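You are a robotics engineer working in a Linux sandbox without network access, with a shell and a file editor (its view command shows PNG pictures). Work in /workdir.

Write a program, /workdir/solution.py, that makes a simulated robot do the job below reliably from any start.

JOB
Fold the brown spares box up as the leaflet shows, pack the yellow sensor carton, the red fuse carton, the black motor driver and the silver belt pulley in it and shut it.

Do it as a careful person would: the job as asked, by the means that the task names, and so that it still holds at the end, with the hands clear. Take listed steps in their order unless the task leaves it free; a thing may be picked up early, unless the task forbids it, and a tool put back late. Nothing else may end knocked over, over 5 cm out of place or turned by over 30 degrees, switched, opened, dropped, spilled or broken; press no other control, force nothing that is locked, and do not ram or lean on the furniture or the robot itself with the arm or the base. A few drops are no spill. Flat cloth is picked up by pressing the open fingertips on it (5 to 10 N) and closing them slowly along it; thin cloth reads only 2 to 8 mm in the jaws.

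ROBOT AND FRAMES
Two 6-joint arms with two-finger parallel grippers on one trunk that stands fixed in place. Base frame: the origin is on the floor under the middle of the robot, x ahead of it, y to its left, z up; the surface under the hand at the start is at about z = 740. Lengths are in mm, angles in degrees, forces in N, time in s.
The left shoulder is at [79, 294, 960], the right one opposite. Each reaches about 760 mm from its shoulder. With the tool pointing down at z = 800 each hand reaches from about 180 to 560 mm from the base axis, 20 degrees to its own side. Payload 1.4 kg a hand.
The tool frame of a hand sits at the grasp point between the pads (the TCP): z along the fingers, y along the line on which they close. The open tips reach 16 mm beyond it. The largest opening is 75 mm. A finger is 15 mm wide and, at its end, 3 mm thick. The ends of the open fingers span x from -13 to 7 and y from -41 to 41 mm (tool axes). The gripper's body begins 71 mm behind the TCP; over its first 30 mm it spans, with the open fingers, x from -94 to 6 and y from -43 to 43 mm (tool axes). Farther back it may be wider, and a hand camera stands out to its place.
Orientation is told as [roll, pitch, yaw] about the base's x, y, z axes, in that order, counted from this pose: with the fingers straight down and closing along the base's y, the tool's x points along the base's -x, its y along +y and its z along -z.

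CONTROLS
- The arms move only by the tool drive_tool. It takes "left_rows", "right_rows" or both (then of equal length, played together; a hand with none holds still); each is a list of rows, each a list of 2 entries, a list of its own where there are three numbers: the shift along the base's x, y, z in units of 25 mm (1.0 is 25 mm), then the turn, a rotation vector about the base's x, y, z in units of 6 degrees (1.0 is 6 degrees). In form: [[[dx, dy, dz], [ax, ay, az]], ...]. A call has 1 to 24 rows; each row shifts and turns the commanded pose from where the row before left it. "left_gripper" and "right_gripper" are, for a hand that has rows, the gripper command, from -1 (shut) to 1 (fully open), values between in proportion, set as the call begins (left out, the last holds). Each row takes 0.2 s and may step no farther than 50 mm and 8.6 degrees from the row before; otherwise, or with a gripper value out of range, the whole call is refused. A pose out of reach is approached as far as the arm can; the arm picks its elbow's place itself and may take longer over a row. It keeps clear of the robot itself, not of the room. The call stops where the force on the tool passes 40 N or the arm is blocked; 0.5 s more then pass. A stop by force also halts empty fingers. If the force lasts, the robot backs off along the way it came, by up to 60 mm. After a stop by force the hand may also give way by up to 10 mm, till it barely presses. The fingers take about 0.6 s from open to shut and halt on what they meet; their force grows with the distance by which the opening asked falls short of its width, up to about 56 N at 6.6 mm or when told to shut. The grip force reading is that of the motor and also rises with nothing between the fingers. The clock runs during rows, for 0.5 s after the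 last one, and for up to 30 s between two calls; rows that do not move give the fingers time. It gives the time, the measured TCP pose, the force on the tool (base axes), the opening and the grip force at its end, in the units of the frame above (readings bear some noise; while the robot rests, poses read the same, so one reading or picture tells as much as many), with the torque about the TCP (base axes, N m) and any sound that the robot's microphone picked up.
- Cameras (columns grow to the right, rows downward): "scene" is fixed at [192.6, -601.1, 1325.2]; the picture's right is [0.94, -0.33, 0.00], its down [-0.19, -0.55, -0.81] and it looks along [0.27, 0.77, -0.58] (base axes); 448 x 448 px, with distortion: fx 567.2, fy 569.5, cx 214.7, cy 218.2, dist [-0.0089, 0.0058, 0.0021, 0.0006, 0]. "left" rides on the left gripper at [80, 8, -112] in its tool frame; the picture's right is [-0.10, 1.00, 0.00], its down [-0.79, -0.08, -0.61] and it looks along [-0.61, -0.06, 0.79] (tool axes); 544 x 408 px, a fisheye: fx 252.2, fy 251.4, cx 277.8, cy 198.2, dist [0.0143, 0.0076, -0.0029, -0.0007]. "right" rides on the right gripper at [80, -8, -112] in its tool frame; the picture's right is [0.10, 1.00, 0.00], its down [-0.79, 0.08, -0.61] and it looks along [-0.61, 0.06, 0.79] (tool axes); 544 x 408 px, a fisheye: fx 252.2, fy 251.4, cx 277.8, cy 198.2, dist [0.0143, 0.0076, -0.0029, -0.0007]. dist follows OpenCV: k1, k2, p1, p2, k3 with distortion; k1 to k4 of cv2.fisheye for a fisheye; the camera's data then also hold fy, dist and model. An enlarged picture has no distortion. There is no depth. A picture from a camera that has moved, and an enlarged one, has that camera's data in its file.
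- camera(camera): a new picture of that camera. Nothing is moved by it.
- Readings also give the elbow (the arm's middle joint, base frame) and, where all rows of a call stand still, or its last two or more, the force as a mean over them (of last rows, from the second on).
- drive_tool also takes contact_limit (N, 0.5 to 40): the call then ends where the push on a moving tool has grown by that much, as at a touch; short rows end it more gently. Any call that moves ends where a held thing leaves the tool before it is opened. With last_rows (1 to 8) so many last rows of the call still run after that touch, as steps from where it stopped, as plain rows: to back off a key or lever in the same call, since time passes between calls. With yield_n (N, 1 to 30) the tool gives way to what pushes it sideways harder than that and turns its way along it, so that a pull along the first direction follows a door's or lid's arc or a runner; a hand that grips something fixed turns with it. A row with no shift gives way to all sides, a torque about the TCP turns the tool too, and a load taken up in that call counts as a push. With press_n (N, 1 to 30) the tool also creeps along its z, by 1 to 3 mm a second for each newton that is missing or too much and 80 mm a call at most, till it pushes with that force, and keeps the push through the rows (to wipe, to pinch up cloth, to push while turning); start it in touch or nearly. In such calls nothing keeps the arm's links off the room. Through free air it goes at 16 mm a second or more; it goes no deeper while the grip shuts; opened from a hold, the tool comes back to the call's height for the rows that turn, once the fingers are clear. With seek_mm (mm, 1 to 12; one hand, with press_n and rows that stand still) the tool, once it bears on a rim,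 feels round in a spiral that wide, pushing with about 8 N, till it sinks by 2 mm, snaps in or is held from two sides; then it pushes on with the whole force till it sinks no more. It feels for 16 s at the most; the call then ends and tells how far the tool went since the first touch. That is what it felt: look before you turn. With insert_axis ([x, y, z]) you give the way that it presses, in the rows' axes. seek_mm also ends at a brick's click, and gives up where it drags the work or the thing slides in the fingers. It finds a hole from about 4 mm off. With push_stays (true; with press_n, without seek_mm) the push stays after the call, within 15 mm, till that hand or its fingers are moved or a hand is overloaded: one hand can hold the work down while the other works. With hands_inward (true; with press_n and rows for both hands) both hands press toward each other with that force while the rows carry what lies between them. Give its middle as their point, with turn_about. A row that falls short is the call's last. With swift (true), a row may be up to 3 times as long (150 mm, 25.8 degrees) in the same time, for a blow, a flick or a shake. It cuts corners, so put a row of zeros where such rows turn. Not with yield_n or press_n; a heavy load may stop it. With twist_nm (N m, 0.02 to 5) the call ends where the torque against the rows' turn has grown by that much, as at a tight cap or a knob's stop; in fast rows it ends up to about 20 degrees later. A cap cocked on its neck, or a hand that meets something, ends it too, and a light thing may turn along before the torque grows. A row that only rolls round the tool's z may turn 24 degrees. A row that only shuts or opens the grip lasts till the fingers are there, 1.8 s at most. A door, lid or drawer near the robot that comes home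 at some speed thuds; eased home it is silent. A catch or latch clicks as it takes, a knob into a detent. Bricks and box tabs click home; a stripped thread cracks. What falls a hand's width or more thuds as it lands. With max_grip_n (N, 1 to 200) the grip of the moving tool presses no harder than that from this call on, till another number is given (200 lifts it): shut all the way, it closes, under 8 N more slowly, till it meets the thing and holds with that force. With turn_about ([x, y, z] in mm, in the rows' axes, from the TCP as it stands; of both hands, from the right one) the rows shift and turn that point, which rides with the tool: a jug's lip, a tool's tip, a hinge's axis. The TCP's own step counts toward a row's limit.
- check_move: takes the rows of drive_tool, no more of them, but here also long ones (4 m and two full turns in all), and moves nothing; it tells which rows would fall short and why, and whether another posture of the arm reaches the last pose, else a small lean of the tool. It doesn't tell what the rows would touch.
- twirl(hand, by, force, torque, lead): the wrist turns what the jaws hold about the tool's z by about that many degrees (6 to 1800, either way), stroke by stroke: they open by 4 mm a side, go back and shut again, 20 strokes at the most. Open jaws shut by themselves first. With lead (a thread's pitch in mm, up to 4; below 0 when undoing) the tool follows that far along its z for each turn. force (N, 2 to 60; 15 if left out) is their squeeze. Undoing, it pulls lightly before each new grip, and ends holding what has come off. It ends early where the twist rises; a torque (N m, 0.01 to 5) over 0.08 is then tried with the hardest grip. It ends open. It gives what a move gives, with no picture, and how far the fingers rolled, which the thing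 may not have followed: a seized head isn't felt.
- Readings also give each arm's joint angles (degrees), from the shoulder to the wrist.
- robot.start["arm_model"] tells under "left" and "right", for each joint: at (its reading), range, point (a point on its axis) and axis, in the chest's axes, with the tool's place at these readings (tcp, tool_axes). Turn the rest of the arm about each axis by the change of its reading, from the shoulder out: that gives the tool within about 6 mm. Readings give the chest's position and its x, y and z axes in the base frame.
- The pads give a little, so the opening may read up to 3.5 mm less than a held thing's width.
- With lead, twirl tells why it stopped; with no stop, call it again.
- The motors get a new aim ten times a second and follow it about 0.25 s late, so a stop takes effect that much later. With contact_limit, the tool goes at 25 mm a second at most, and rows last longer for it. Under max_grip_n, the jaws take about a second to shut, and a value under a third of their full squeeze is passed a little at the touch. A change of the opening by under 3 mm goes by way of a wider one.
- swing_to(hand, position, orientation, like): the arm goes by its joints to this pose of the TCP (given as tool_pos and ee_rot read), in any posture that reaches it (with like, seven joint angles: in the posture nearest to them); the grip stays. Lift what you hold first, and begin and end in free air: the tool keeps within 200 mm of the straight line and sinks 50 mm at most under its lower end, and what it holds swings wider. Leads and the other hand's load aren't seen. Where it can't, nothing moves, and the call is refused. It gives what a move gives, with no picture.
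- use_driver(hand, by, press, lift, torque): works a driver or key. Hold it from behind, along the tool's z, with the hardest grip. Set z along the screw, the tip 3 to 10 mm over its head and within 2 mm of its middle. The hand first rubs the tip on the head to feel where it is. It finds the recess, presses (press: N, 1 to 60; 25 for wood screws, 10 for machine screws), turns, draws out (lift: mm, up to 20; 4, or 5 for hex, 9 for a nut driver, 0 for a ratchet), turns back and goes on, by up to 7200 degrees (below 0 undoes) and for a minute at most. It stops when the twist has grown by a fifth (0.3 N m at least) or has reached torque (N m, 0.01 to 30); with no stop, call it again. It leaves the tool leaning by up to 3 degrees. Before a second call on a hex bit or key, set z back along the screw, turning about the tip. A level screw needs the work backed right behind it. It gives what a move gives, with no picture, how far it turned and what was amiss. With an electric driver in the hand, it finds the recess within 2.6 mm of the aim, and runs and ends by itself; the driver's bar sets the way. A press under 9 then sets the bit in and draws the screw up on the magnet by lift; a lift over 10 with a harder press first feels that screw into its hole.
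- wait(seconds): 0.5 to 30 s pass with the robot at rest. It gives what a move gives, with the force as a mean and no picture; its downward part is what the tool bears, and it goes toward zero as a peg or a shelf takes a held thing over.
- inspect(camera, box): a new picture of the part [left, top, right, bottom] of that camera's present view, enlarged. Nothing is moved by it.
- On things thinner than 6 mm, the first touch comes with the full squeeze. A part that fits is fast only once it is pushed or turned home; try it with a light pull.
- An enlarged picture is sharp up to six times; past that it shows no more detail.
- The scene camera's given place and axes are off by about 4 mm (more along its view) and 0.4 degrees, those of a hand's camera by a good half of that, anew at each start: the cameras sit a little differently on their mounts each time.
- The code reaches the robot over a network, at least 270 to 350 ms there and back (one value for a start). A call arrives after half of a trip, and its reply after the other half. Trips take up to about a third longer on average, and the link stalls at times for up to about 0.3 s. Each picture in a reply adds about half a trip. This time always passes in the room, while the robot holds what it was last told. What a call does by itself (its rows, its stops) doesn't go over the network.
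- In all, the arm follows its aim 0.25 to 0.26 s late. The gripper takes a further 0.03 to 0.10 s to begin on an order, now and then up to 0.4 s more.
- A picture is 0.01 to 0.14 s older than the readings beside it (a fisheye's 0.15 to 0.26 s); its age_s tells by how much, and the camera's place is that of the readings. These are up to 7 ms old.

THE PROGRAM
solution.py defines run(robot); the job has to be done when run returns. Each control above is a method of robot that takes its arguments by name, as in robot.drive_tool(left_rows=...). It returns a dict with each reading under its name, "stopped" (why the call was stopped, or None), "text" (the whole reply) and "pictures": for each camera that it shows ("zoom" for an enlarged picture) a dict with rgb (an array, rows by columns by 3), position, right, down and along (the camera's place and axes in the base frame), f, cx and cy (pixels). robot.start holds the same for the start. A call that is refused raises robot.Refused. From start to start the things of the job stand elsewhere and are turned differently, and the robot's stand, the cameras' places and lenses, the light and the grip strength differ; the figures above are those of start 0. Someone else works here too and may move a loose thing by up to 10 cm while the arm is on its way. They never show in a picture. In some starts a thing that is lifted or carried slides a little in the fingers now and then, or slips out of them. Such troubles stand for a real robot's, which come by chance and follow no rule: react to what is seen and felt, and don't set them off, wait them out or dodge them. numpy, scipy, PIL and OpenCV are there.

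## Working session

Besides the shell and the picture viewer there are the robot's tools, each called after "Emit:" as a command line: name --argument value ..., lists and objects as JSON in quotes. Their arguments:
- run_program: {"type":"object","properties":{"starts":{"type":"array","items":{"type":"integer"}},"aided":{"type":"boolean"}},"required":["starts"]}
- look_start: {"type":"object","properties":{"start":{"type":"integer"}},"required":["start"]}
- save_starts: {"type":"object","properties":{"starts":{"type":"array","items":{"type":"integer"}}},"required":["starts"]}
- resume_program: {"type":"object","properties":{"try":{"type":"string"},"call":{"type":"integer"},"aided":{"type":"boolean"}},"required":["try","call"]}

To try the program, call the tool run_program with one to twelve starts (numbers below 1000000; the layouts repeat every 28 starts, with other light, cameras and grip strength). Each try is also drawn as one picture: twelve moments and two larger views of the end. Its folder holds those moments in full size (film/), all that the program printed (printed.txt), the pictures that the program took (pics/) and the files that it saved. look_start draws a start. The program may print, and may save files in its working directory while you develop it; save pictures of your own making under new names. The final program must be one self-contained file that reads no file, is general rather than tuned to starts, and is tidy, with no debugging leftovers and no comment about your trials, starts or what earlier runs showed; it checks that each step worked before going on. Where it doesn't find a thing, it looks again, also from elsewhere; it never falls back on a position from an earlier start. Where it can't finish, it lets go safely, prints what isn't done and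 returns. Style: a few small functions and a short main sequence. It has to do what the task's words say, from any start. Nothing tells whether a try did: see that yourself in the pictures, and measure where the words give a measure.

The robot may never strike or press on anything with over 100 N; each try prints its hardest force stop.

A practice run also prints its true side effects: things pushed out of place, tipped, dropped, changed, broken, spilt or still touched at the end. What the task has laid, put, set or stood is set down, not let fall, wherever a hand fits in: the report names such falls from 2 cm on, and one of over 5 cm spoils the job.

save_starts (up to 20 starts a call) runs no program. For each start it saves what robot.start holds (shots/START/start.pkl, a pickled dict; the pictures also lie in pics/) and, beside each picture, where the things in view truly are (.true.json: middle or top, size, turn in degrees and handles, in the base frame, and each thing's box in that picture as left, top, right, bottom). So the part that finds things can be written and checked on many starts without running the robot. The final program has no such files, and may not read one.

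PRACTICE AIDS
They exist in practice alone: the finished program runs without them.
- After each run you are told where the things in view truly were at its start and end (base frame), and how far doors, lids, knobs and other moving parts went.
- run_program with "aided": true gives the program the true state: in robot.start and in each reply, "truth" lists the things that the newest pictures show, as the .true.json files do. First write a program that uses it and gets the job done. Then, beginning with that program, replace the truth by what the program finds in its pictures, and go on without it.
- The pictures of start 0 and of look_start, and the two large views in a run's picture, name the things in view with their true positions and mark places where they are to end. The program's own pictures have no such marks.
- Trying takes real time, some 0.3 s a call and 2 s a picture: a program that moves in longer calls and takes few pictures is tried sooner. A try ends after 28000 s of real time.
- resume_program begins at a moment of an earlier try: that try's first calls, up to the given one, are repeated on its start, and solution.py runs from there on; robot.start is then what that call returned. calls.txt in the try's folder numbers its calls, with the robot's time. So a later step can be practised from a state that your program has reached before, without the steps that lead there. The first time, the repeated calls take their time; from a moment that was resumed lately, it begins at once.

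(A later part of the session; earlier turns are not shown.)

```bash
cd /workdir && ls && wc -l src/*.py dev/*.py solution.py && cat build.sh && cat solution.py
```

```text
bak
build.sh
dev
lg
mont.py
pics
runs
shots
solution.py
src
start0
tmp
   125 src/a_geometry.py
   113 src/b_camera.py
   140 src/c_arm.py
   279 src/d_cell.py
   349 src/e_fold.py
    48 src/g_lid.py
    50 dev/base.py
    61 dev/coll.py
  1054 dev/core.py
   101 dev/dbg.py
    26 dev/kin.py
   126 dev/rig.py
    90 dev/vis.py
    29 solution.py
  2591 total
#!/bin/bash
cat /workdir/src/[a-z]_*.py > /workdir/dev/core.py
import sys; sys.path.insert(0,'/workdir/dev')
from dbg import *
def lid(c):
    grip=Way((0,73,26),stance(180,10),pace=15)
    c.move({'left':[grip._replace(point=(0,73,85),pace=30)]*2+[grip]},{'left':44}); c.move({'left':[grip._replace(force=-5*UP)]},{'left':0},hold=4)
    lift_lid(c)
    c.move({'right':[Way((0,-260,190),abreast('right',10))]}); c.look('right',['back wall'],leeway=5); c.zoom((0,-100,60),220); c.keep('lifted')
    push_lid(c,60); c.move({'right':lid_ways(c,60,98)}); c.pause(4); c.zoom((0,-60,80),220)
    back=lid_ways(c,50,98)[::-1]; back=[w._replace(force=(0,0,0)) for w in back]
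    c.move({'right':back+[back[-1]._replace(point=back[-1].point-50*V)]})
    c.move({'left':[grip]*2+[grip._replace(point=(0,73,85)),waiting('left',150)]},{'left':44}); c.look('left',['back wall'],leeway=5); c.keep('up')
    stop=Way((0,80,42),abreast('left',35),(-4,0,15.5))
    c.move({'left':[stop._replace(point=(0,110,80)),stop._replace(point=(0,100,42)),stop._replace(pace=5)]},{'left':0})
    push_lid(c,90)
    for a,b in ((90,115),(115,130),(130,145),(145,158),(158,168),(168,182)): c.move({'right':lid_ways(c,a,b)}); c.snap('left')
    w=lid_way(c,182); c.move({'right':[w._replace(force=-10*UP)]}); c.pause(5); c.snap('left')
    c.move({'right':[w._replace(force=(0,0,0)),w._replace(point=w.point+100*UP,force=(0,0,0),pace=10)]}); c.snap('left'); c.zoom((0,0,40),160)
def run(robot):
    c=cell_for(robot,'068/wall')
    c.snap('left'); c.look('left',['front wall'],leeway=8)
    holder = Holder("right", -4, -38, holding("right", 24), 18)
    leaf = Leaf("front wall", "left", holder, 105.3, 2.3, 15)
    roll_over(c,leaf); assert c.clicks>1
    for n in ('front wall','wall top','inner wall'): c.expect(n,90,1)
    for n in ('far front ear','near front ear','far side','near side'): c.expect(n,90,1)
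    c.look('left',leeway=4); press_roll(c,'left'); c.snap('left'); c.keep('front')
    place_card(c,np.array([395,65,0]),TRAY_SPOTS); raise_wing(c,-1); raise_wing(c,1); c.keep('wings'); raise_flap(c); stand_by(c); c.look('right'); c.keep('flap')
    place_card(c,np.array([345,60,0]),TRAY_SPOTS); c.keep('slid')
    lid(c)
```

```bash
cd /workdir && cat src/a_geometry.py src/b_camera.py src/c_arm.py
```

```text
"""Folds the spares box as its leaflet shows, packs the four parts in it and shuts it.

Lengths are in mm, angles in degrees, forces in N.  The box frame has its origin on the mat under
the middle of the box's floor, u toward the far side wall, v toward the front wall and z up.
"""
import re
from collections import namedtuple
from copy import copy

import cv2
import numpy as np

RAD = np.pi / 180
TABLE = 740.0
CARD = 3.0
HANDS = ("left", "right")
U, V, UP = np.eye(3)
DOWNWARD = np.diag([-1.0, 1.0, -1.0])


class Trouble(Exception):
    """A step did not go as planned."""


def turn(vector):
    """Rotation matrix of a rotation vector."""
    return cv2.Rodrigues(np.asarray(vector, float) * RAD)[0]


def turn_of(matrix):
    """Rotation vector of a rotation matrix."""
    return cv2.Rodrigues(matrix)[0].ravel() / RAD


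def unit(vector):
    return vector / (np.linalg.norm(vector, axis=-1, keepdims=True) + 1e-12)


def skew(vector):
    return np.cross(np.eye(3), vector)


def stance(azimuth, pitch=0.0, roll=0.0):
    """Tool axes with the camera toward azimuth, leaning that way by pitch and to its right by roll."""
    return turn(UP * azimuth) @ turn(U * roll) @ turn(V * pitch) @ np.diag([1.0, -1.0, -1.0])


# ---------------------------------------------------------------------------- the blank

Panel = namedtuple("Panel", "parent hinge outward outline")


def blank_panels():
    """The panels of the flat blank, parents first; outlines run anticlockwise."""
    def symmetric(half):
        return half + [(-u, v) for u, v in half[::-1]]

    inner = [(80.8, 134.3), (77.2, 182), (64, 182), (61.5, 185), (30.5, 185), (28, 182)]
    panels = {
        "floor": Panel(None, 0, U, symmetric([(84, -76.6), (84, 76.7)])),
        "front wall": Panel("floor", 76.7, V, symmetric([(85, 76.7), (85, 127.5)])),
        "wall top": Panel("front wall", 127.5, V, symmetric([(81, 127.5), (81, 134.3)])),
        "inner wall": Panel("wall top", 134.3, V, symmetric(inner)),
        "back wall": Panel("floor", 76.6, -V, symmetric([(83.4, -127.4), (83.4, -76.6)])),
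        "lid": Panel("back wall", 127.4, -V, symmetric([(79.5, -270), (79.5, -127.4)])),
        "flap": Panel("lid", 270, -V, symmetric([(62.2, -311.2), (74, -270)])),
    }
    for end, sign in (("far", 1), ("near", -1)):
        def mirrored(*points):
            return [(sign * u, v) for u, v in points][::sign]

        side = end + " side"
        panels[side] = Panel("floor", 84, sign * U, mirrored((84, -73), (134.5, -73), (134.5, 73), (84, 73)))
        panels[end + " front ear"] = Panel(
            side, 73.2, V, mirrored((87, 73.2), (132.3, 73.2), (132.3, 112), (121.7, 132), (87, 132)))
        panels[end + " back ear"] = Panel(
            side, 73.2, -V, mirrored((87.3, -130.7), (122, -130.7), (132.3, -111), (132.3, -73.2), (87.3, -73.2)))
        panels[end + " wing"] = Panel("lid", 79, sign * U, mirrored(
            (79, -263), (121.9, -245), (121.7, -179.5), (113, -162.3), (104.6, -149.6), (95.6, -139.8),
            (87.9, -134.6), (79, -133)))
    return panels


PANELS = blank_panels()
NAMES = list(PANELS)


def lineage(name):
    return [] if name is None else [name] + lineage(PANELS[name].parent)


CARRIED_BY = np.array([[crease in lineage(name) for crease in NAMES] for name in NAMES])
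HINGES = np.array([p.outward * p.hinge + UP * CARD / 2 for p in PANELS.values()])
HINGE_AXES = np.array([np.cross(p.outward, UP) for p in PANELS.values()])


def folded(angles):
    """Turn and shift that take each panel from the flat blank to its place at these crease angles."""
    turns, shifts = [np.eye(3)], [np.zeros(3)]
    for k, name in enumerate(NAMES[1:], 1):
        parent = NAMES.index(PANELS[name].parent)
        turns.append(turns[parent] @ turn(HINGE_AXES[k] * angles[k]))
        shifts.append(shifts[parent] + (turns[parent] - turns[k]) @ HINGES[k])
    return np.array(turns), np.array(shifts)


def outline_points(step, corners):
    """Points along the panels' rims in the card's mid-plane, their outward normals and their panels."""
    points, normals, owners = [], [], []
    for k, panel in enumerate(PANELS.values()):
        ring = np.c_[panel.outline, np.full(len(panel.outline), CARD / 2)]
        for a, b in zip(ring, np.roll(ring, -1, 0)):
            length, along = np.linalg.norm(b - a), unit(b - a)
            if corners:
                places = np.arange(0, length, step)
            else:
                places = np.linspace(2.5, length - 2.5, int(length / step)) if length > 8 else []
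            points += [a + along * s for s in places]
            normals += [np.cross(along, UP)] * len(places)
            owners += [k] * len(places)
    return np.array(points), np.array(normals), np.array(owners)


RIM = outline_points(4, corners=False)
CONTOUR = outline_points(16, corners=True)


# ---------------------------------------------------------------------------- pictures

MAT_HUE = np.array([-0.28, -0.15])
CARD_HUE = np.array([0.185, -0.27])
MOUNTS = {"left": (np.array([79.51, 7.66, -111.65]), turn([-28.43, -31.36, 91.76])),
          "right": (np.array([79.13, -7.76, -111.92]), turn([-30.57, -27.71, 81.09]))}


def sample(image, pixels, mode=cv2.INTER_LINEAR):
    pixels = pixels.astype("f4")
    return cv2.remap(image, pixels[..., 0], pixels[..., 1], mode)


def peak(values, places, half_width):
    """Place and height of each row's highest peak, between samples."""
    rows, best = np.arange(len(values)), values.argmax(1)
    near = np.clip(best[:, None] + np.arange(-half_width, half_width + 1), 0, values.shape[1] - 1)
    weights = np.maximum(values[rows[:, None], near], 0) ** 2 + 1e-12
    return (places[near] * weights).sum(1) / weights.sum(1), values[rows, best]


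def robust_step(slopes, gaps, scale, stiffness, pull, looseness=1.0):
    """Step that closes the gaps, outliers aside, against a spring; also the stiffness after it."""
    step = np.zeros(slopes.shape[1])
    for _ in range(5):
        weights = 1 / (scale ** 2 + (gaps - slopes @ step) ** 2) / looseness
        total = stiffness + slopes.T @ (slopes * weights[:, None])
        step = np.linalg.solve(total, slopes.T @ (weights * gaps) + stiffness @ pull)
    return step, total


class View:
    """A hand camera's picture, with its colour cast taken out by the mat's green."""

    def __init__(self, picture, cast=None):
        self.lens = picture
        self.rgb = cv2.GaussianBlur(picture["rgb"].astype("f4"), (0, 0), 0.7) + 3
        hue = np.log(self.rgb[..., [0, 2]] / self.rgb[..., [1]])
        lit = self.rgb.max(-1) > 22
        if cast is None:
            green = lit & (np.linalg.norm(hue - MAT_HUE, axis=-1) < 0.17)
            cast = np.median(hue[green], axis=0) - MAT_HUE if green.sum() > 2000 else np.zeros(2)
        self.cast, self.hue = cast, (hue - cast).astype("f4")
        self.red = np.where(lit, self.hue[..., 0], 0).astype("f4")
        self.mat = lit & (np.linalg.norm(self.hue - MAT_HUE, axis=-1) < 0.15)
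        self.card = lit & (np.linalg.norm(self.hue - CARD_HUE - [0.06, -0.08], axis=-1) < 0.22)
        self.tone = (self.card.astype("f4") - self.mat)[::2, ::2].copy()
        self.place = self.axes = None

    def pixels(self, points):
        """Where points show in the fisheye picture."""
        local = (points - self.place) @ self.axes
        off_axis = np.hypot(local[..., 0], local[..., 1]) + 1e-9
        angle = np.minimum(np.arctan2(off_axis, local[..., 2]), 1.7)
        bent = angle * np.polyval([*self.lens["dist"][::-1], 1], angle ** 2) / off_axis
        return local[..., :2] * bent[..., None] * [self.lens["f"], self.lens["fy"]] + [self.lens["cx"], self.lens["cy"]]

    def across(self, points, normals, tangents):
        """Pixels of rim points, the rim's normals there and how far a shift of a point moves it along them."""
        pixels = self.pixels(points)
        slopes = np.stack([self.pixels(points + 0.1 * axis) - pixels for axis in np.eye(3)], -1) / 0.1
        outward = unit(np.einsum("nij,nj->ni", slopes, tangents)) @ [[0, 1], [-1, 0]]
        outward *= np.sign(np.einsum("ni,nij,nj->n", outward, slopes, normals))[:, None]
        return pixels, outward, np.einsum("ni,nij->nj", outward, slopes)

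    def shape(self, points, owners):
        """Half-size mask of the outlines through these points."""
        mask = np.zeros(self.tone.shape, "u1")
        pixels = np.round(self.pixels(points) * 8).astype("i4")
        for outline in np.split(pixels, np.flatnonzero(np.diff(owners)) + 1):
            cv2.fillPoly(mask, [outline], 1, shift=4)
        return mask

    def contrast(self, pixels, outward):
        """How clear an edge of card runs near each pixel, from 0 to 1."""
        line = pixels[:, None] + outward[:, None] * np.arange(-5, 6)[:, None]
        shade, card = np.log(sample(self.rgb, line) + 1), sample(self.card.astype("f4"), line)
        steps = np.linalg.norm(shade[:, 2:] - shade[:, :-2], axis=-1) * card[:, :-2] * (1 - np.abs(np.arange(-4, 5)) / 12)
        return np.clip(steps.max(1) / 0.15 - 0.3, 0, 1)

    def card_edges(self, pixels, outward, reach):
        """How far out from each pixel the card gives way to the mat, and whether it does."""
        steps = np.arange(-reach - 3, reach + 3.01, 0.5)
        red = sample(self.red, pixels[:, None] + outward[:, None] * steps[:, None])
        drop = (red[:, 5:-7] - red[:, 7:-5]) * ((red[:, :-12] > 0.07) & (red[:, :-12] < 0.6) & (red[:, 12:] < -0.14))
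        gaps, height = peak(drop, steps[6:-6], 2)
        return gaps, height > 0.04


def camera_mount(hand, view):
    """The camera's true place and axes on the tool, from the outline of the open fingers."""
    depth = 13.5 - 6 * np.arange(10)
    outer = np.c_[np.full(10, 6.6), [40.27, 41.38, 42.43, 43.48, 44.58, 46.69, 49.17, 51.72, 54.18, 56.7], depth]
    inner = np.r_[[[4.1, 37.7, 15.5], [0.1, 37.67, 15.5], [-3.9, 37.7, 15.5]],
                  np.c_[-7.4 - 4.5 * np.arange(7), [37.83, 37.65, 37.48, 37.61, 37.75, 37.96, 38.1], depth[:7]]]
    finger = (np.r_[outer, inner, [[6.0, 38.8, 15.5]]], np.array([V] * 10 + [-V] * 10 + [U]),
              np.r_[np.gradient(outer, axis=0), np.gradient(inner, axis=0), [V]])
    points, normals, tangents = (np.r_[part, part * [1, -1, 1]] for part in finger)
    place, axes = MOUNTS[hand]
    change = np.zeros(6)
    for reach in (12, 8, 5, 3, 2, 2):
        view.place, view.axes = place + change[:3], turn(change[3:]) @ axes
        pixels, outward, slopes = view.across(points, normals, tangents)
        steps = np.arange(-reach - 1, reach + 1.01, 0.25)
        rgb = sample(view.rgb, pixels[:, None] + outward[:, None] * steps[:, None], cv2.INTER_CUBIC)
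        grey = (np.ptp(rgb[:, :-8], axis=-1) < 25) & (rgb[:, :-8].max(-1) < 110)
        brighter = rgb[:, 6:-2].max(-1) > rgb[:, 2:-6].max(-1)
        gaps, _ = peak(np.linalg.norm(rgb[:, 6:-2] - rgb[:, 2:-6], axis=-1) * brighter * (grey + 0.2), steps[4:-4], 4)
        slopes = -np.c_[slopes, np.cross(points - view.place, slopes) * RAD]
        change += robust_step(slopes, gaps, max(0.5, reach / 6), np.diag([0.25] * 3 + [16.0] * 3), -change)[0]
    return change


# ---------------------------------------------------------------------------- the arms

JOINTS = [0, 1, 3, 4, 5, 6]
SERVO = np.array([80, 80, 80, 10, 10, 10]) * RAD      # N m per degree of lag
FRICTION = np.array([0.3, 1.05, 0.7, 0.7, 0.6, 0.55])  # lag of a slowly moving joint
FLEX = np.array([0.05, 0.05, 0.05, 0.7, 1.05, 0])     # degrees per N m that the readings miss
LEAST_ELBOW = 33                                       # a straighter arm is not where it reads
MOST_STRETCH = 130, 23                                 # of the command beyond the tool; more reads as blocked

# What makes a reading differ from the truth: joint offsets, the shoulder's pose, sag, link lengths,
# a remainder that changes from pose to pose, and the camera's mount.
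FAULT_SPREAD = np.array([1, 1.5, 1.5, 3, 2, 3, 6, 6, 6, 1.2, 1.2, 0.3, 0.1, 0.1, 0.2, 0.2, 2, 2, 2,
                         1, 1, 0.8, 0.2, 0.2, 0.2, 0.3, 0.3, 0.3, 0.2, 0.2, 0.2])
FAULT_MEAN = np.r_[np.zeros(14), 0.7, 1.05, np.zeros(15)]
REMAINDER, OF_TOOL = np.arange(19, 25), 25

Way = namedtuple("Way", "point axes tip force pace", defaults=((0, 0, 15.5), (0, 0, 0), 30))
Way.__doc__ = "The tool's point tip goes to point (box frame) by pace mm a row, and pushes with force."


class Arm:
    """An arm's kinematics, and the commands that make its soft joints give a true pose and force."""

    margin = 0.3   # kept from the ends of the joints' ranges

    def __init__(self, hand, start):
        model, chest = start["arm_model"][hand], np.array([0, 0, 960.0])
        self.hand = hand
        self.zero, self.limits = np.array(model["at"])[JOINTS], np.array(model["range"])[JOINTS]
        self.limits[2, 0] = LEAST_ELBOW
        self.pivots, self.axes = np.array(model["point"])[JOINTS] + chest, unit(np.array(model["axis"])[JOINTS])
        self.tool = np.array(model["tcp"]) + chest, turn(turn_of(np.array(model["tool_axes"]).T))
        self.mounts, self.cast, self.trim = [], None, np.zeros(6)
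        self.command = self.goal = self.joints = self.lag = self.spring = None

    def forward(self, joints):
        """Tool place and axes, their rates per joint and the joints' pivots."""
        spin, shift, axes, pivots = np.eye(3), np.zeros(3), [], []
        for axis, pivot, angle in zip(self.axes, self.pivots, joints - self.zero):
            axes.append(spin @ axis)
            pivots.append(spin @ pivot + shift)
            spin = spin @ turn(axis * angle)
            shift = pivots[-1] - spin @ pivot
        place, axes, pivots = spin @ self.tool[0] + shift, np.array(axes), np.array(pivots)
        return place, spin @ self.tool[1], np.r_[np.cross(axes, place - pivots).T * RAD, axes.T], pivots

    def inverse(self, place, axes, joints=None):
        """Joint angles for a pose as the arm reads it, or None."""
        if joints is None:
            reach = place - self.pivots[0]
            joints = np.array([np.arctan2(reach[1], reach[0]) / RAD * self.axes[0, 2], 40, 90, 50, 90, 0])
        for _ in range(40):
            now, now_axes, rates, _ = self.forward(joints)
            miss = np.r_[place - now, turn_of(axes @ now_axes.T)]
            if np.abs(miss).max() < 0.05:
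                return joints
            step = np.linalg.solve(rates.T @ rates + 0.01 * np.eye(6), rates.T @ miss)
            joints = joints + step * min(1, 25 / np.abs(step).max())
        return None

    def slack(self, joints):
        """Distance of the joint that is nearest to an end of its range."""
        return -99 if joints is None else np.minimum(joints - self.limits[:, 0], self.limits[:, 1] - joints).min()

    def fault_effects(self, joints):
        """Shift and turn of the tool per unit of each fault."""
        place, axes, rates, pivots = self.forward(joints)
        masses = [pivots[2], pivots[3], place - axes @ [44, 0, 100]]
        loads = [sum(np.cross(m - pivots[k], -0.0118 * UP) @ rates[3:, k] for m in masses[min(k - 1, 2):])
                 for k in range(1, 5)]
        links = np.c_[unit(pivots[2] - pivots[1]), unit(pivots[3] - pivots[2]), rates[3:, 1]]
        none, same = np.zeros((3, 3)), np.eye(3)
        return np.hstack([rates, np.block([[same, skew(pivots[0] - place) * RAD], [none, same]]),
                          rates[:, 1:5] * loads, np.r_[links, none], np.eye(6),
                          np.block([[axes, skew(axes @ MOUNTS[self.hand][0]) @ axes * RAD], [none, axes]])])

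    def true_pose(self, joints, faults):
        place, axes = self.forward(joints)[:2]
        error = self.fault_effects(joints)[:, :OF_TOOL] @ faults[:OF_TOOL]
        return place + error[:3], turn(error[3:]) @ axes

    def bent(self, joints):
        """Joint readings less the bending that a push brings about."""
        return joints - (self.joints + self.spring - joints) * SERVO * FLEX * self.spring.any()

    def settings(self, place, axes, tip, force, faults):
        """Command that takes the tool on to a true pose, pushing with force at tip."""
        joints = self.joints
        for _ in range(2):
            error = self.fault_effects(joints)[:, :OF_TOOL] @ faults[:OF_TOOL]
            joints = self.inverse(place - error[:3], turn(-error[3:]) @ axes, joints)
            if joints is None:
                raise Trouble(f"the {self.hand} hand cannot reach {place.round()}")
        rates = self.forward(joints)[2]
        torques = rates.T @ np.r_[force / RAD, np.cross(axes @ tip, force)] / 1000
        most = FRICTION * (1 - 0.3 * np.clip((np.abs(joints - self.joints) - 0.5) / 2, 0, 1))
        self.lag, self.joints = np.clip(self.lag + (joints - self.joints) * FRICTION * 4, -most, most), joints
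        spring = torques * (1 / SERVO + FLEX)
        stretch = np.linalg.norm((rates @ spring).reshape(2, 3), axis=1) / MOST_STRETCH
        self.spring = spring / max(1, *stretch)
        wanted = joints + self.spring + self.lag + self.trim
        if self.slack(wanted) < self.margin:
            raise Trouble(f"the {self.hand} hand cannot reach {place.round()}")
        return self.forward(wanted)[:2]

    def commands(self, ways, origin, frame, faults):
        """Poses to command, one a row, so that the tool follows ways given in a frame."""
        poses = []
        for way in ways:
            place, axes, force = self.goal
            tip = np.array(way.tip, float)
            start, end, push = place + axes @ tip, origin + frame @ way.point, frame @ way.force
            spin = turn_of(frame @ way.axes @ axes.T)
            count = 1 + int(max(np.linalg.norm(end - start) / way.pace, np.linalg.norm(spin) / 7,
                                np.linalg.norm((push - force) / [2, 2, 5])))
            for part in np.arange(1, count + 1) / count:
                tilted = turn(spin * part) @ axes
                self.goal = start + (end - start) * part - tilted @ tip, tilted, force + (push - force) * part
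                poses.append(self.settings(*self.goal[:2], tip, self.goal[2], faults))
        return poses


def between(start, end, part):
    return start[0] + (end[0] - start[0]) * part, turn(turn_of(end[1] @ start[1].T) * part) @ start[1]


def within_rows(start, poses):
    """The poses, with more between those that lie farther apart than a row may step."""
    path = []
    for a, b in zip([start] + poses, poses):
        count = int(max(np.linalg.norm(b[0] - a[0]) / 49, np.linalg.norm(turn_of(b[1] @ a[1].T)) / 8.5)) + 1
        path += [between(a, b, part) for part in np.arange(1, count + 1) / count]
    return path


def rows_of(path):
    """Rows of drive_tool that lead from the first pose of a path through the others."""
    return [[((b[0] - a[0]) / 25).tolist(), (turn_of(b[1] @ a[1].T) / 6).tolist()] for a, b in zip(path, path[1:])]
```

```bash
cd /workdir && cat src/d_cell.py
```

```text
# ---------------------------------------------------------------------------- robot and box together

FAULTS = {"left": np.arange(31), "right": np.arange(31, 62)}
POSE = np.arange(62, 65)
ANGLES = np.arange(65, 65 + len(NAMES))
BASE_FRAME = np.array([0, 0, TABLE]), np.eye(3)

Fit = namedtuple("Fit", "state doubt agreeing strain")


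def box_frame(state):
    x, y, yaw = state[POSE]
    return np.array([x, y, TABLE]), turn(UP * yaw)


def placed(state, points, owners):
    """Base-frame places of points of the flat blank, and the panels' turns and shifts."""
    origin, frame = box_frame(state)
    turns, shifts = folded(state[ANGLES])
    turns, shifts = frame @ turns, shifts @ frame.T + origin
    return np.einsum("nij,nj->ni", turns[owners], points) + shifts[owners], turns, shifts


def box_shape(view, state):
    return view.shape(placed(state, CONTOUR[0], CONTOUR[2])[0], CONTOUR[2])


def overlap(view, state):
    """Card-coloured less mat-coloured pixels within the box's outline."""
    return float((box_shape(view, state) * view.tone).sum())


def rim_contrast(view, state, name):
    """How well the picture shows the free rim of a panel, and of what it carries, where the state has it."""
    panel = PANELS[name]
    use = CARRIED_BY[RIM[2], NAMES.index(name)] & (RIM[0] @ panel.outward > panel.hinge + 5)
    points, turns, _ = placed(state, RIM[0][use], RIM[2][use])
    turns = turns[RIM[2][use]]
    normals = np.einsum("nij,nj->ni", turns, RIM[1][use])
    facing = np.abs((unit(view.place - points) * turns[:, :, 2]).sum(1))
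    contrast = view.contrast(*view.across(points, normals, np.cross(turns[:, :, 2], normals))[:2])
    return (contrast * np.clip(facing / 0.25, 0.5, 1)).mean()


def climb(score, start, steps):
    """Pattern search for the highest score."""
    best, top = start, score(start)
    for size in (1, 0.5, 0.25, 0.125):
        for _ in range(12):
            trials = [best + sign * size * step for step in steps for sign in (1, -1)]
            scores = [score(trial) for trial in trials]
            if max(scores) <= top:
                break
            best, top = trials[int(np.argmax(scores))], max(scores)
    return best, top


def rim_gaps(view, state, reach):
    """Misses of the box's visible rim, and their rates per camera shift and turn and per box state."""
    points, turns, shifts = placed(state, RIM[0], RIM[2])
    normals, faces = np.einsum("nij,nj->ni", turns[RIM[2]], RIM[1]), turns[RIM[2], :, 2]
    sight = view.place - points
    points = points - faces * (np.sign((sight * normals).sum(1) * (sight * faces).sum(1)) * CARD / 2)[:, None]
    pixels, outward, slopes = view.across(points, normals, np.cross(faces, normals))
    beyond = sample(box_shape(view, state), (pixels + 5 * outward)[:, None] / 2, cv2.INTER_NEAREST)[:, 0]
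    gaps, found = view.card_edges(pixels, outward, reach)
    use = found & (beyond == 0)
    points, slopes = points[use], slopes[use]
    hinges = np.einsum("kij,kj->ki", turns, HINGES) + shifts
    swings = np.cross(np.einsum("kij,kj->ki", turns, HINGE_AXES), points[:, None] - hinges)
    by_angle = np.einsum("nki,ni->nk", swings, slopes) * CARRIED_BY[RIM[2][use]] * RAD
    by_yaw = np.cross(points - box_frame(state)[0], slopes)[:, 2] * RAD
    return gaps[use], -np.c_[slopes, np.cross(points - view.place, slopes) * RAD], np.c_[slopes[:, :2], by_yaw, by_angle]


class Cell:
    """The robot, with one running estimate of its arms' faults, the box's pose and its crease angles."""

    def __init__(self, robot):
        self.robot, self.reply, self.clicks = robot, robot.start, 0
        self.arms = {hand: Arm(hand, robot.start) for hand in HANDS}
        self.state = np.r_[FAULT_MEAN, FAULT_MEAN, 350, 50, 0, np.zeros(len(NAMES))]
        self.doubt = np.diag(np.r_[FAULT_SPREAD, FAULT_SPREAD, 200, 200, 90, np.full(len(NAMES), 0.01)] ** 2)
        for hand in HANDS:
            self.resume(hand)

    def joints(self, hand):
        return np.array(self.reply[hand + "_joint angles"])[JOINTS]

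    def reading(self, hand):
        """The tool's place and axes as the robot reads them."""
        roll, pitch, yaw = self.reply[hand + "_ee_rot"]
        return np.array(self.reply[hand + "_tool_pos"], float), turn(UP * yaw) @ turn(V * pitch) @ turn(U * roll) @ DOWNWARD

    def gap(self, hand):
        return self.reply[hand + "_finger_gap"]

    def tip(self, hand, tip=(0, 0, 15.5)):
        """Where a point of the tool is in the box frame."""
        arm = self.arms[hand]
        place, axes = arm.true_pose(arm.bent(self.joints(hand)), self.state[FAULTS[hand]])
        origin, frame = box_frame(self.state)
        return (place + axes @ tip - origin) @ frame

    def resume(self, hand, command=None):
        """Goes on from where the arm is."""
        arm = self.arms[hand]
        arm.joints, arm.lag, arm.spring = self.joints(hand), np.zeros(6), np.zeros(6)
        arm.command = command or self.reading(hand)
        arm.goal = *arm.true_pose(arm.joints, self.state[FAULTS[hand]]), np.zeros(3)

    def move(self, ways, gaps=None, hold=1, frame=None, **options):
        """Takes the hands along their ways together, then rests for some rows; gaps are finger openings."""
        frame, gaps = frame or box_frame(self.state), gaps or {}
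        arms = {hand: copy(self.arms[hand]) for hand in HANDS if hand in ways or hand in gaps}
        paths = {hand: arm.commands(ways.get(hand, []), *frame, self.state[FAULTS[hand]]) for hand, arm in arms.items()}
        self.arms.update(arms)
        while any(paths.values()) or hold:
            paths, hold = self.drive(paths, gaps, hold, options), 0

    def drive(self, paths, gaps, hold, options):
        """Commands as much of the paths as one call takes, and returns what is left of them."""
        starts = {hand: self.arms[hand].command for hand in paths}
        paths = {hand: [starts[hand]] + within_rows(starts[hand], path) for hand, path in paths.items()}
        count = max(map(len, paths.values())) + hold
        paths = {hand: (path + path[-1:] * count)[:count] for hand, path in paths.items()}
        self.reply = self.robot.drive_tool(**{hand + "_rows": rows_of(path[:25]) for hand, path in paths.items()},
                                           **{hand + "_gripper": gap / 37.5 - 1 for hand, gap in gaps.items()}, **options)
        stopped, done = self.reply["stopped"], min(24, count - 1)
        self.clicks += self.reply["text"].count("click")
        if not stopped:
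            for hand, path in paths.items():
                self.arms[hand].command = path[done]
            if "short" in self.reply["text"]:
                raise Trouble("a move fell short")
            return {hand: path[done + 1:] for hand, path in paths.items()}
        row = re.search(r"row (\d+)", stopped)
        row = int(row[1]) if row else done
        rest = {hand: paths[hand][max(row, 2):] or paths[hand][-1:] if hand in paths else [self.arms[hand].command] for hand in HANDS}
        for hand in HANDS:
            self.arms[hand].command = self.reading(hand)
            if "blocked" in stopped and hand in stopped:
                rest[hand][-1] = between(self.reading(hand), rest[hand][-1], 0.85)
        if "held thing left" not in stopped and not ("blocked" in stopped and row >= done - hold):
            raise Trouble(stopped)
        return rest

    def pause(self, seconds):
        self.reply = self.robot.wait(seconds=seconds)

    def feasible(self, hand, choices):
        """The key of the first of some lists of ways that the hand can follow with room to spare."""
        for key, ways in choices.items():
            arm = copy(self.arms[hand])
            arm.margin = 6
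            try:
                arm.commands(ways, *box_frame(self.state), self.state[FAULTS[hand]])
                return key
            except Trouble:
                continue
        raise Trouble(f"the {hand} hand cannot reach its work")

    def borne(self, hand):
        """How much of the force that the hand should push with meets resistance, from about 0 to 1."""
        arm = self.arms[hand]
        return (arm.joints + arm.spring - self.joints(hand)) * SERVO @ arm.spring / (arm.spring * SERVO @ arm.spring)

    def miss(self, hand, way):
        return way.point - self.tip(hand, way.tip)

    def insist(self, hand, way, direction, rounds=3):
        """Pushes on along a direction until the hand has got to a way's point; returns the lead that this took."""
        aim = way.point
        for _ in range(rounds):
            short = self.miss(hand, way) @ direction
            if short < 2:
                break
            aim = aim + direction * min(short + 1, 12)
            self.move({hand: [way._replace(point=aim)]})
        return aim - way.point

    def swing(self, hand, point, axes):
        """Takes a hand by its joints to a point over the table; its command is then known for sure."""
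        place, tilt = BASE_FRAME[0] + point, axes @ DOWNWARD
        euler = np.array([np.arctan2(tilt[2, 1], tilt[2, 2]), -np.arcsin(tilt[2, 0]), np.arctan2(tilt[1, 0], tilt[0, 0])])
        self.reply = self.robot.swing_to(hand=hand, position=place.tolist(), orientation=(euler / RAD).tolist())
        self.resume(hand, (place, axes))

    def angle(self, name):
        return self.state[ANGLES[NAMES.index(name)]]

    def expect(self, name, angle, spread=6.0):
        """Notes that a crease has been worked and should now stand near this angle."""
        index = ANGLES[NAMES.index(name)]
        self.forget([index], [angle], [spread])

    def forget(self, indices, values, spreads):
        self.state[indices] = values
        self.doubt[indices, :] = self.doubt[:, indices] = 0
        self.doubt[indices, indices] = np.square(spreads)

    def aim_camera(self, hand, view, state):
        """Sets the view's camera pose; returns its shift and turn per unit of each fault."""
        arm, joints = self.arms[hand], self.joints(hand)
        mount = np.median(arm.mounts, axis=0) if arm.mounts else np.zeros(6)
        place, axes = arm.forward(joints)[:2]
        effects = arm.fault_effects(joints)
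        error = effects @ state[FAULTS[hand]]
        axes = turn(error[3:]) @ axes
        stalk = axes @ (MOUNTS[hand][0] + mount[:3])
        view.place, view.axes = place + error[:3] + stalk, axes @ turn(mount[3:]) @ MOUNTS[hand][1]
        return np.r_[effects[:3] - skew(stalk) @ effects[3:] * RAD, effects[3:]]

    def view(self, hand):
        arm = self.arms[hand]
        view = View(self.robot.camera(camera=hand)["pictures"][hand], arm.cast)
        arm.cast = view.cast
        if not arm.goal[2].any():
            arm.trim += 0.25 * np.clip(arm.joints - self.joints(hand), -1, 1)
        if len(arm.mounts) < 5 and self.gap(hand) > 74.5:
            arm.mounts.append(camera_mount(hand, view))
        self.forget(FAULTS[hand][REMAINDER], 0, FAULT_SPREAD[REMAINDER])
        self.aim_camera(hand, view, self.state)
        return view

    def fit(self, hand, view, guess, leeway):
        """The estimate that fits the box's rim in a view, if the box may have moved by leeway."""
        doubt, state = self.doubt.copy(), guess.copy()
        doubt[POSE, POSE] += np.square([leeway, leeway, leeway / 3])
        stiffness = np.linalg.inv(doubt)
        for reach in (24, 16, 10, 6, 4, 3, 3):
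            by_fault = self.aim_camera(hand, view, state)
            gaps, by_camera, by_box = rim_gaps(view, state, reach)
            slopes = np.zeros((len(gaps), len(state)))
            slopes[:, FAULTS[hand]], slopes[:, POSE[0]:] = by_camera @ by_fault, by_box
            step, total = robust_step(slopes, gaps, max(0.5, reach / 5), stiffness, self.state - state, looseness=6)
            state += step
        change = state - self.state
        return Fit(state, np.linalg.inv(total), int((np.abs(gaps - slopes @ step) < 1).sum()), change @ stiffness @ change)

    def update(self, hand, view, guess, leeway):
        """Takes a view into the estimate and notes in it how many rim points agree."""
        fit = self.fit(hand, view, self.state, leeway)
        if fit.strain > 15 or np.abs(guess - fit.state)[POSE].max() > 8:
            others = self.fit(hand, view, guess, leeway), self.fit(hand, view, guess, 80)
            fit = max(zip((fit, *others), (0, 0, 12)), key=lambda f: f[0].agreeing / 3 - f[0].strain - f[1])[0]
        view.agreeing = fit.agreeing if fit.agreeing >= 30 and fit.strain < 60 else 0
        if view.agreeing:
            self.state, self.doubt = fit.state, fit.doubt
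        self.aim_camera(hand, view, self.state)
        return view

    def look(self, hand, creases=(), leeway=1.0):
        """Finds the box anew in a hand's picture, with no trust in the named creases' angles."""
        view, axes = self.view(hand), np.eye(len(self.state))
        for name in creases:
            change = axes[ANGLES[NAMES.index(name)]]
            changes = np.arange(-60 if name.endswith(" ear") else 0, 121, 3) - self.angle(name)
            states = self.state + change * changes[:, None]
            scores = [rim_contrast(view, state, name) + overlap(view, state) / 1000 for state in states]
            self.expect(name, self.angle(name) + changes[np.argmax(scores)], 4)
        guess, _ = climb(lambda s: overlap(view, s) - 4 * np.linalg.norm((s - self.state)[POSE] * [1, 1, 3]),
                         self.state, axes[POSE] * [[24], [24], [8]])
        return self.update(hand, view, guess, leeway)

    def find_blank(self, hand):
        """Searches a hand's picture for the flat blank, wherever it lies."""
        view, axes = self.view(hand), np.eye(len(self.state))
        seeds = []
        for yaw in range(-180, 180, 30):
            for y in (-150, 50, 250):
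                seed = self.state.copy()
                seed[POSE] = 340, y, yaw
                seeds.append(climb(lambda s: overlap(view, s), seed, axes[POSE] * [[60], [60], [20]]))
        guess = max(seeds, key=lambda seed: seed[1])[0]
        self.forget(POSE, guess[POSE], [40, 40, 15])
        return self.update(hand, view, guess, 0)
```

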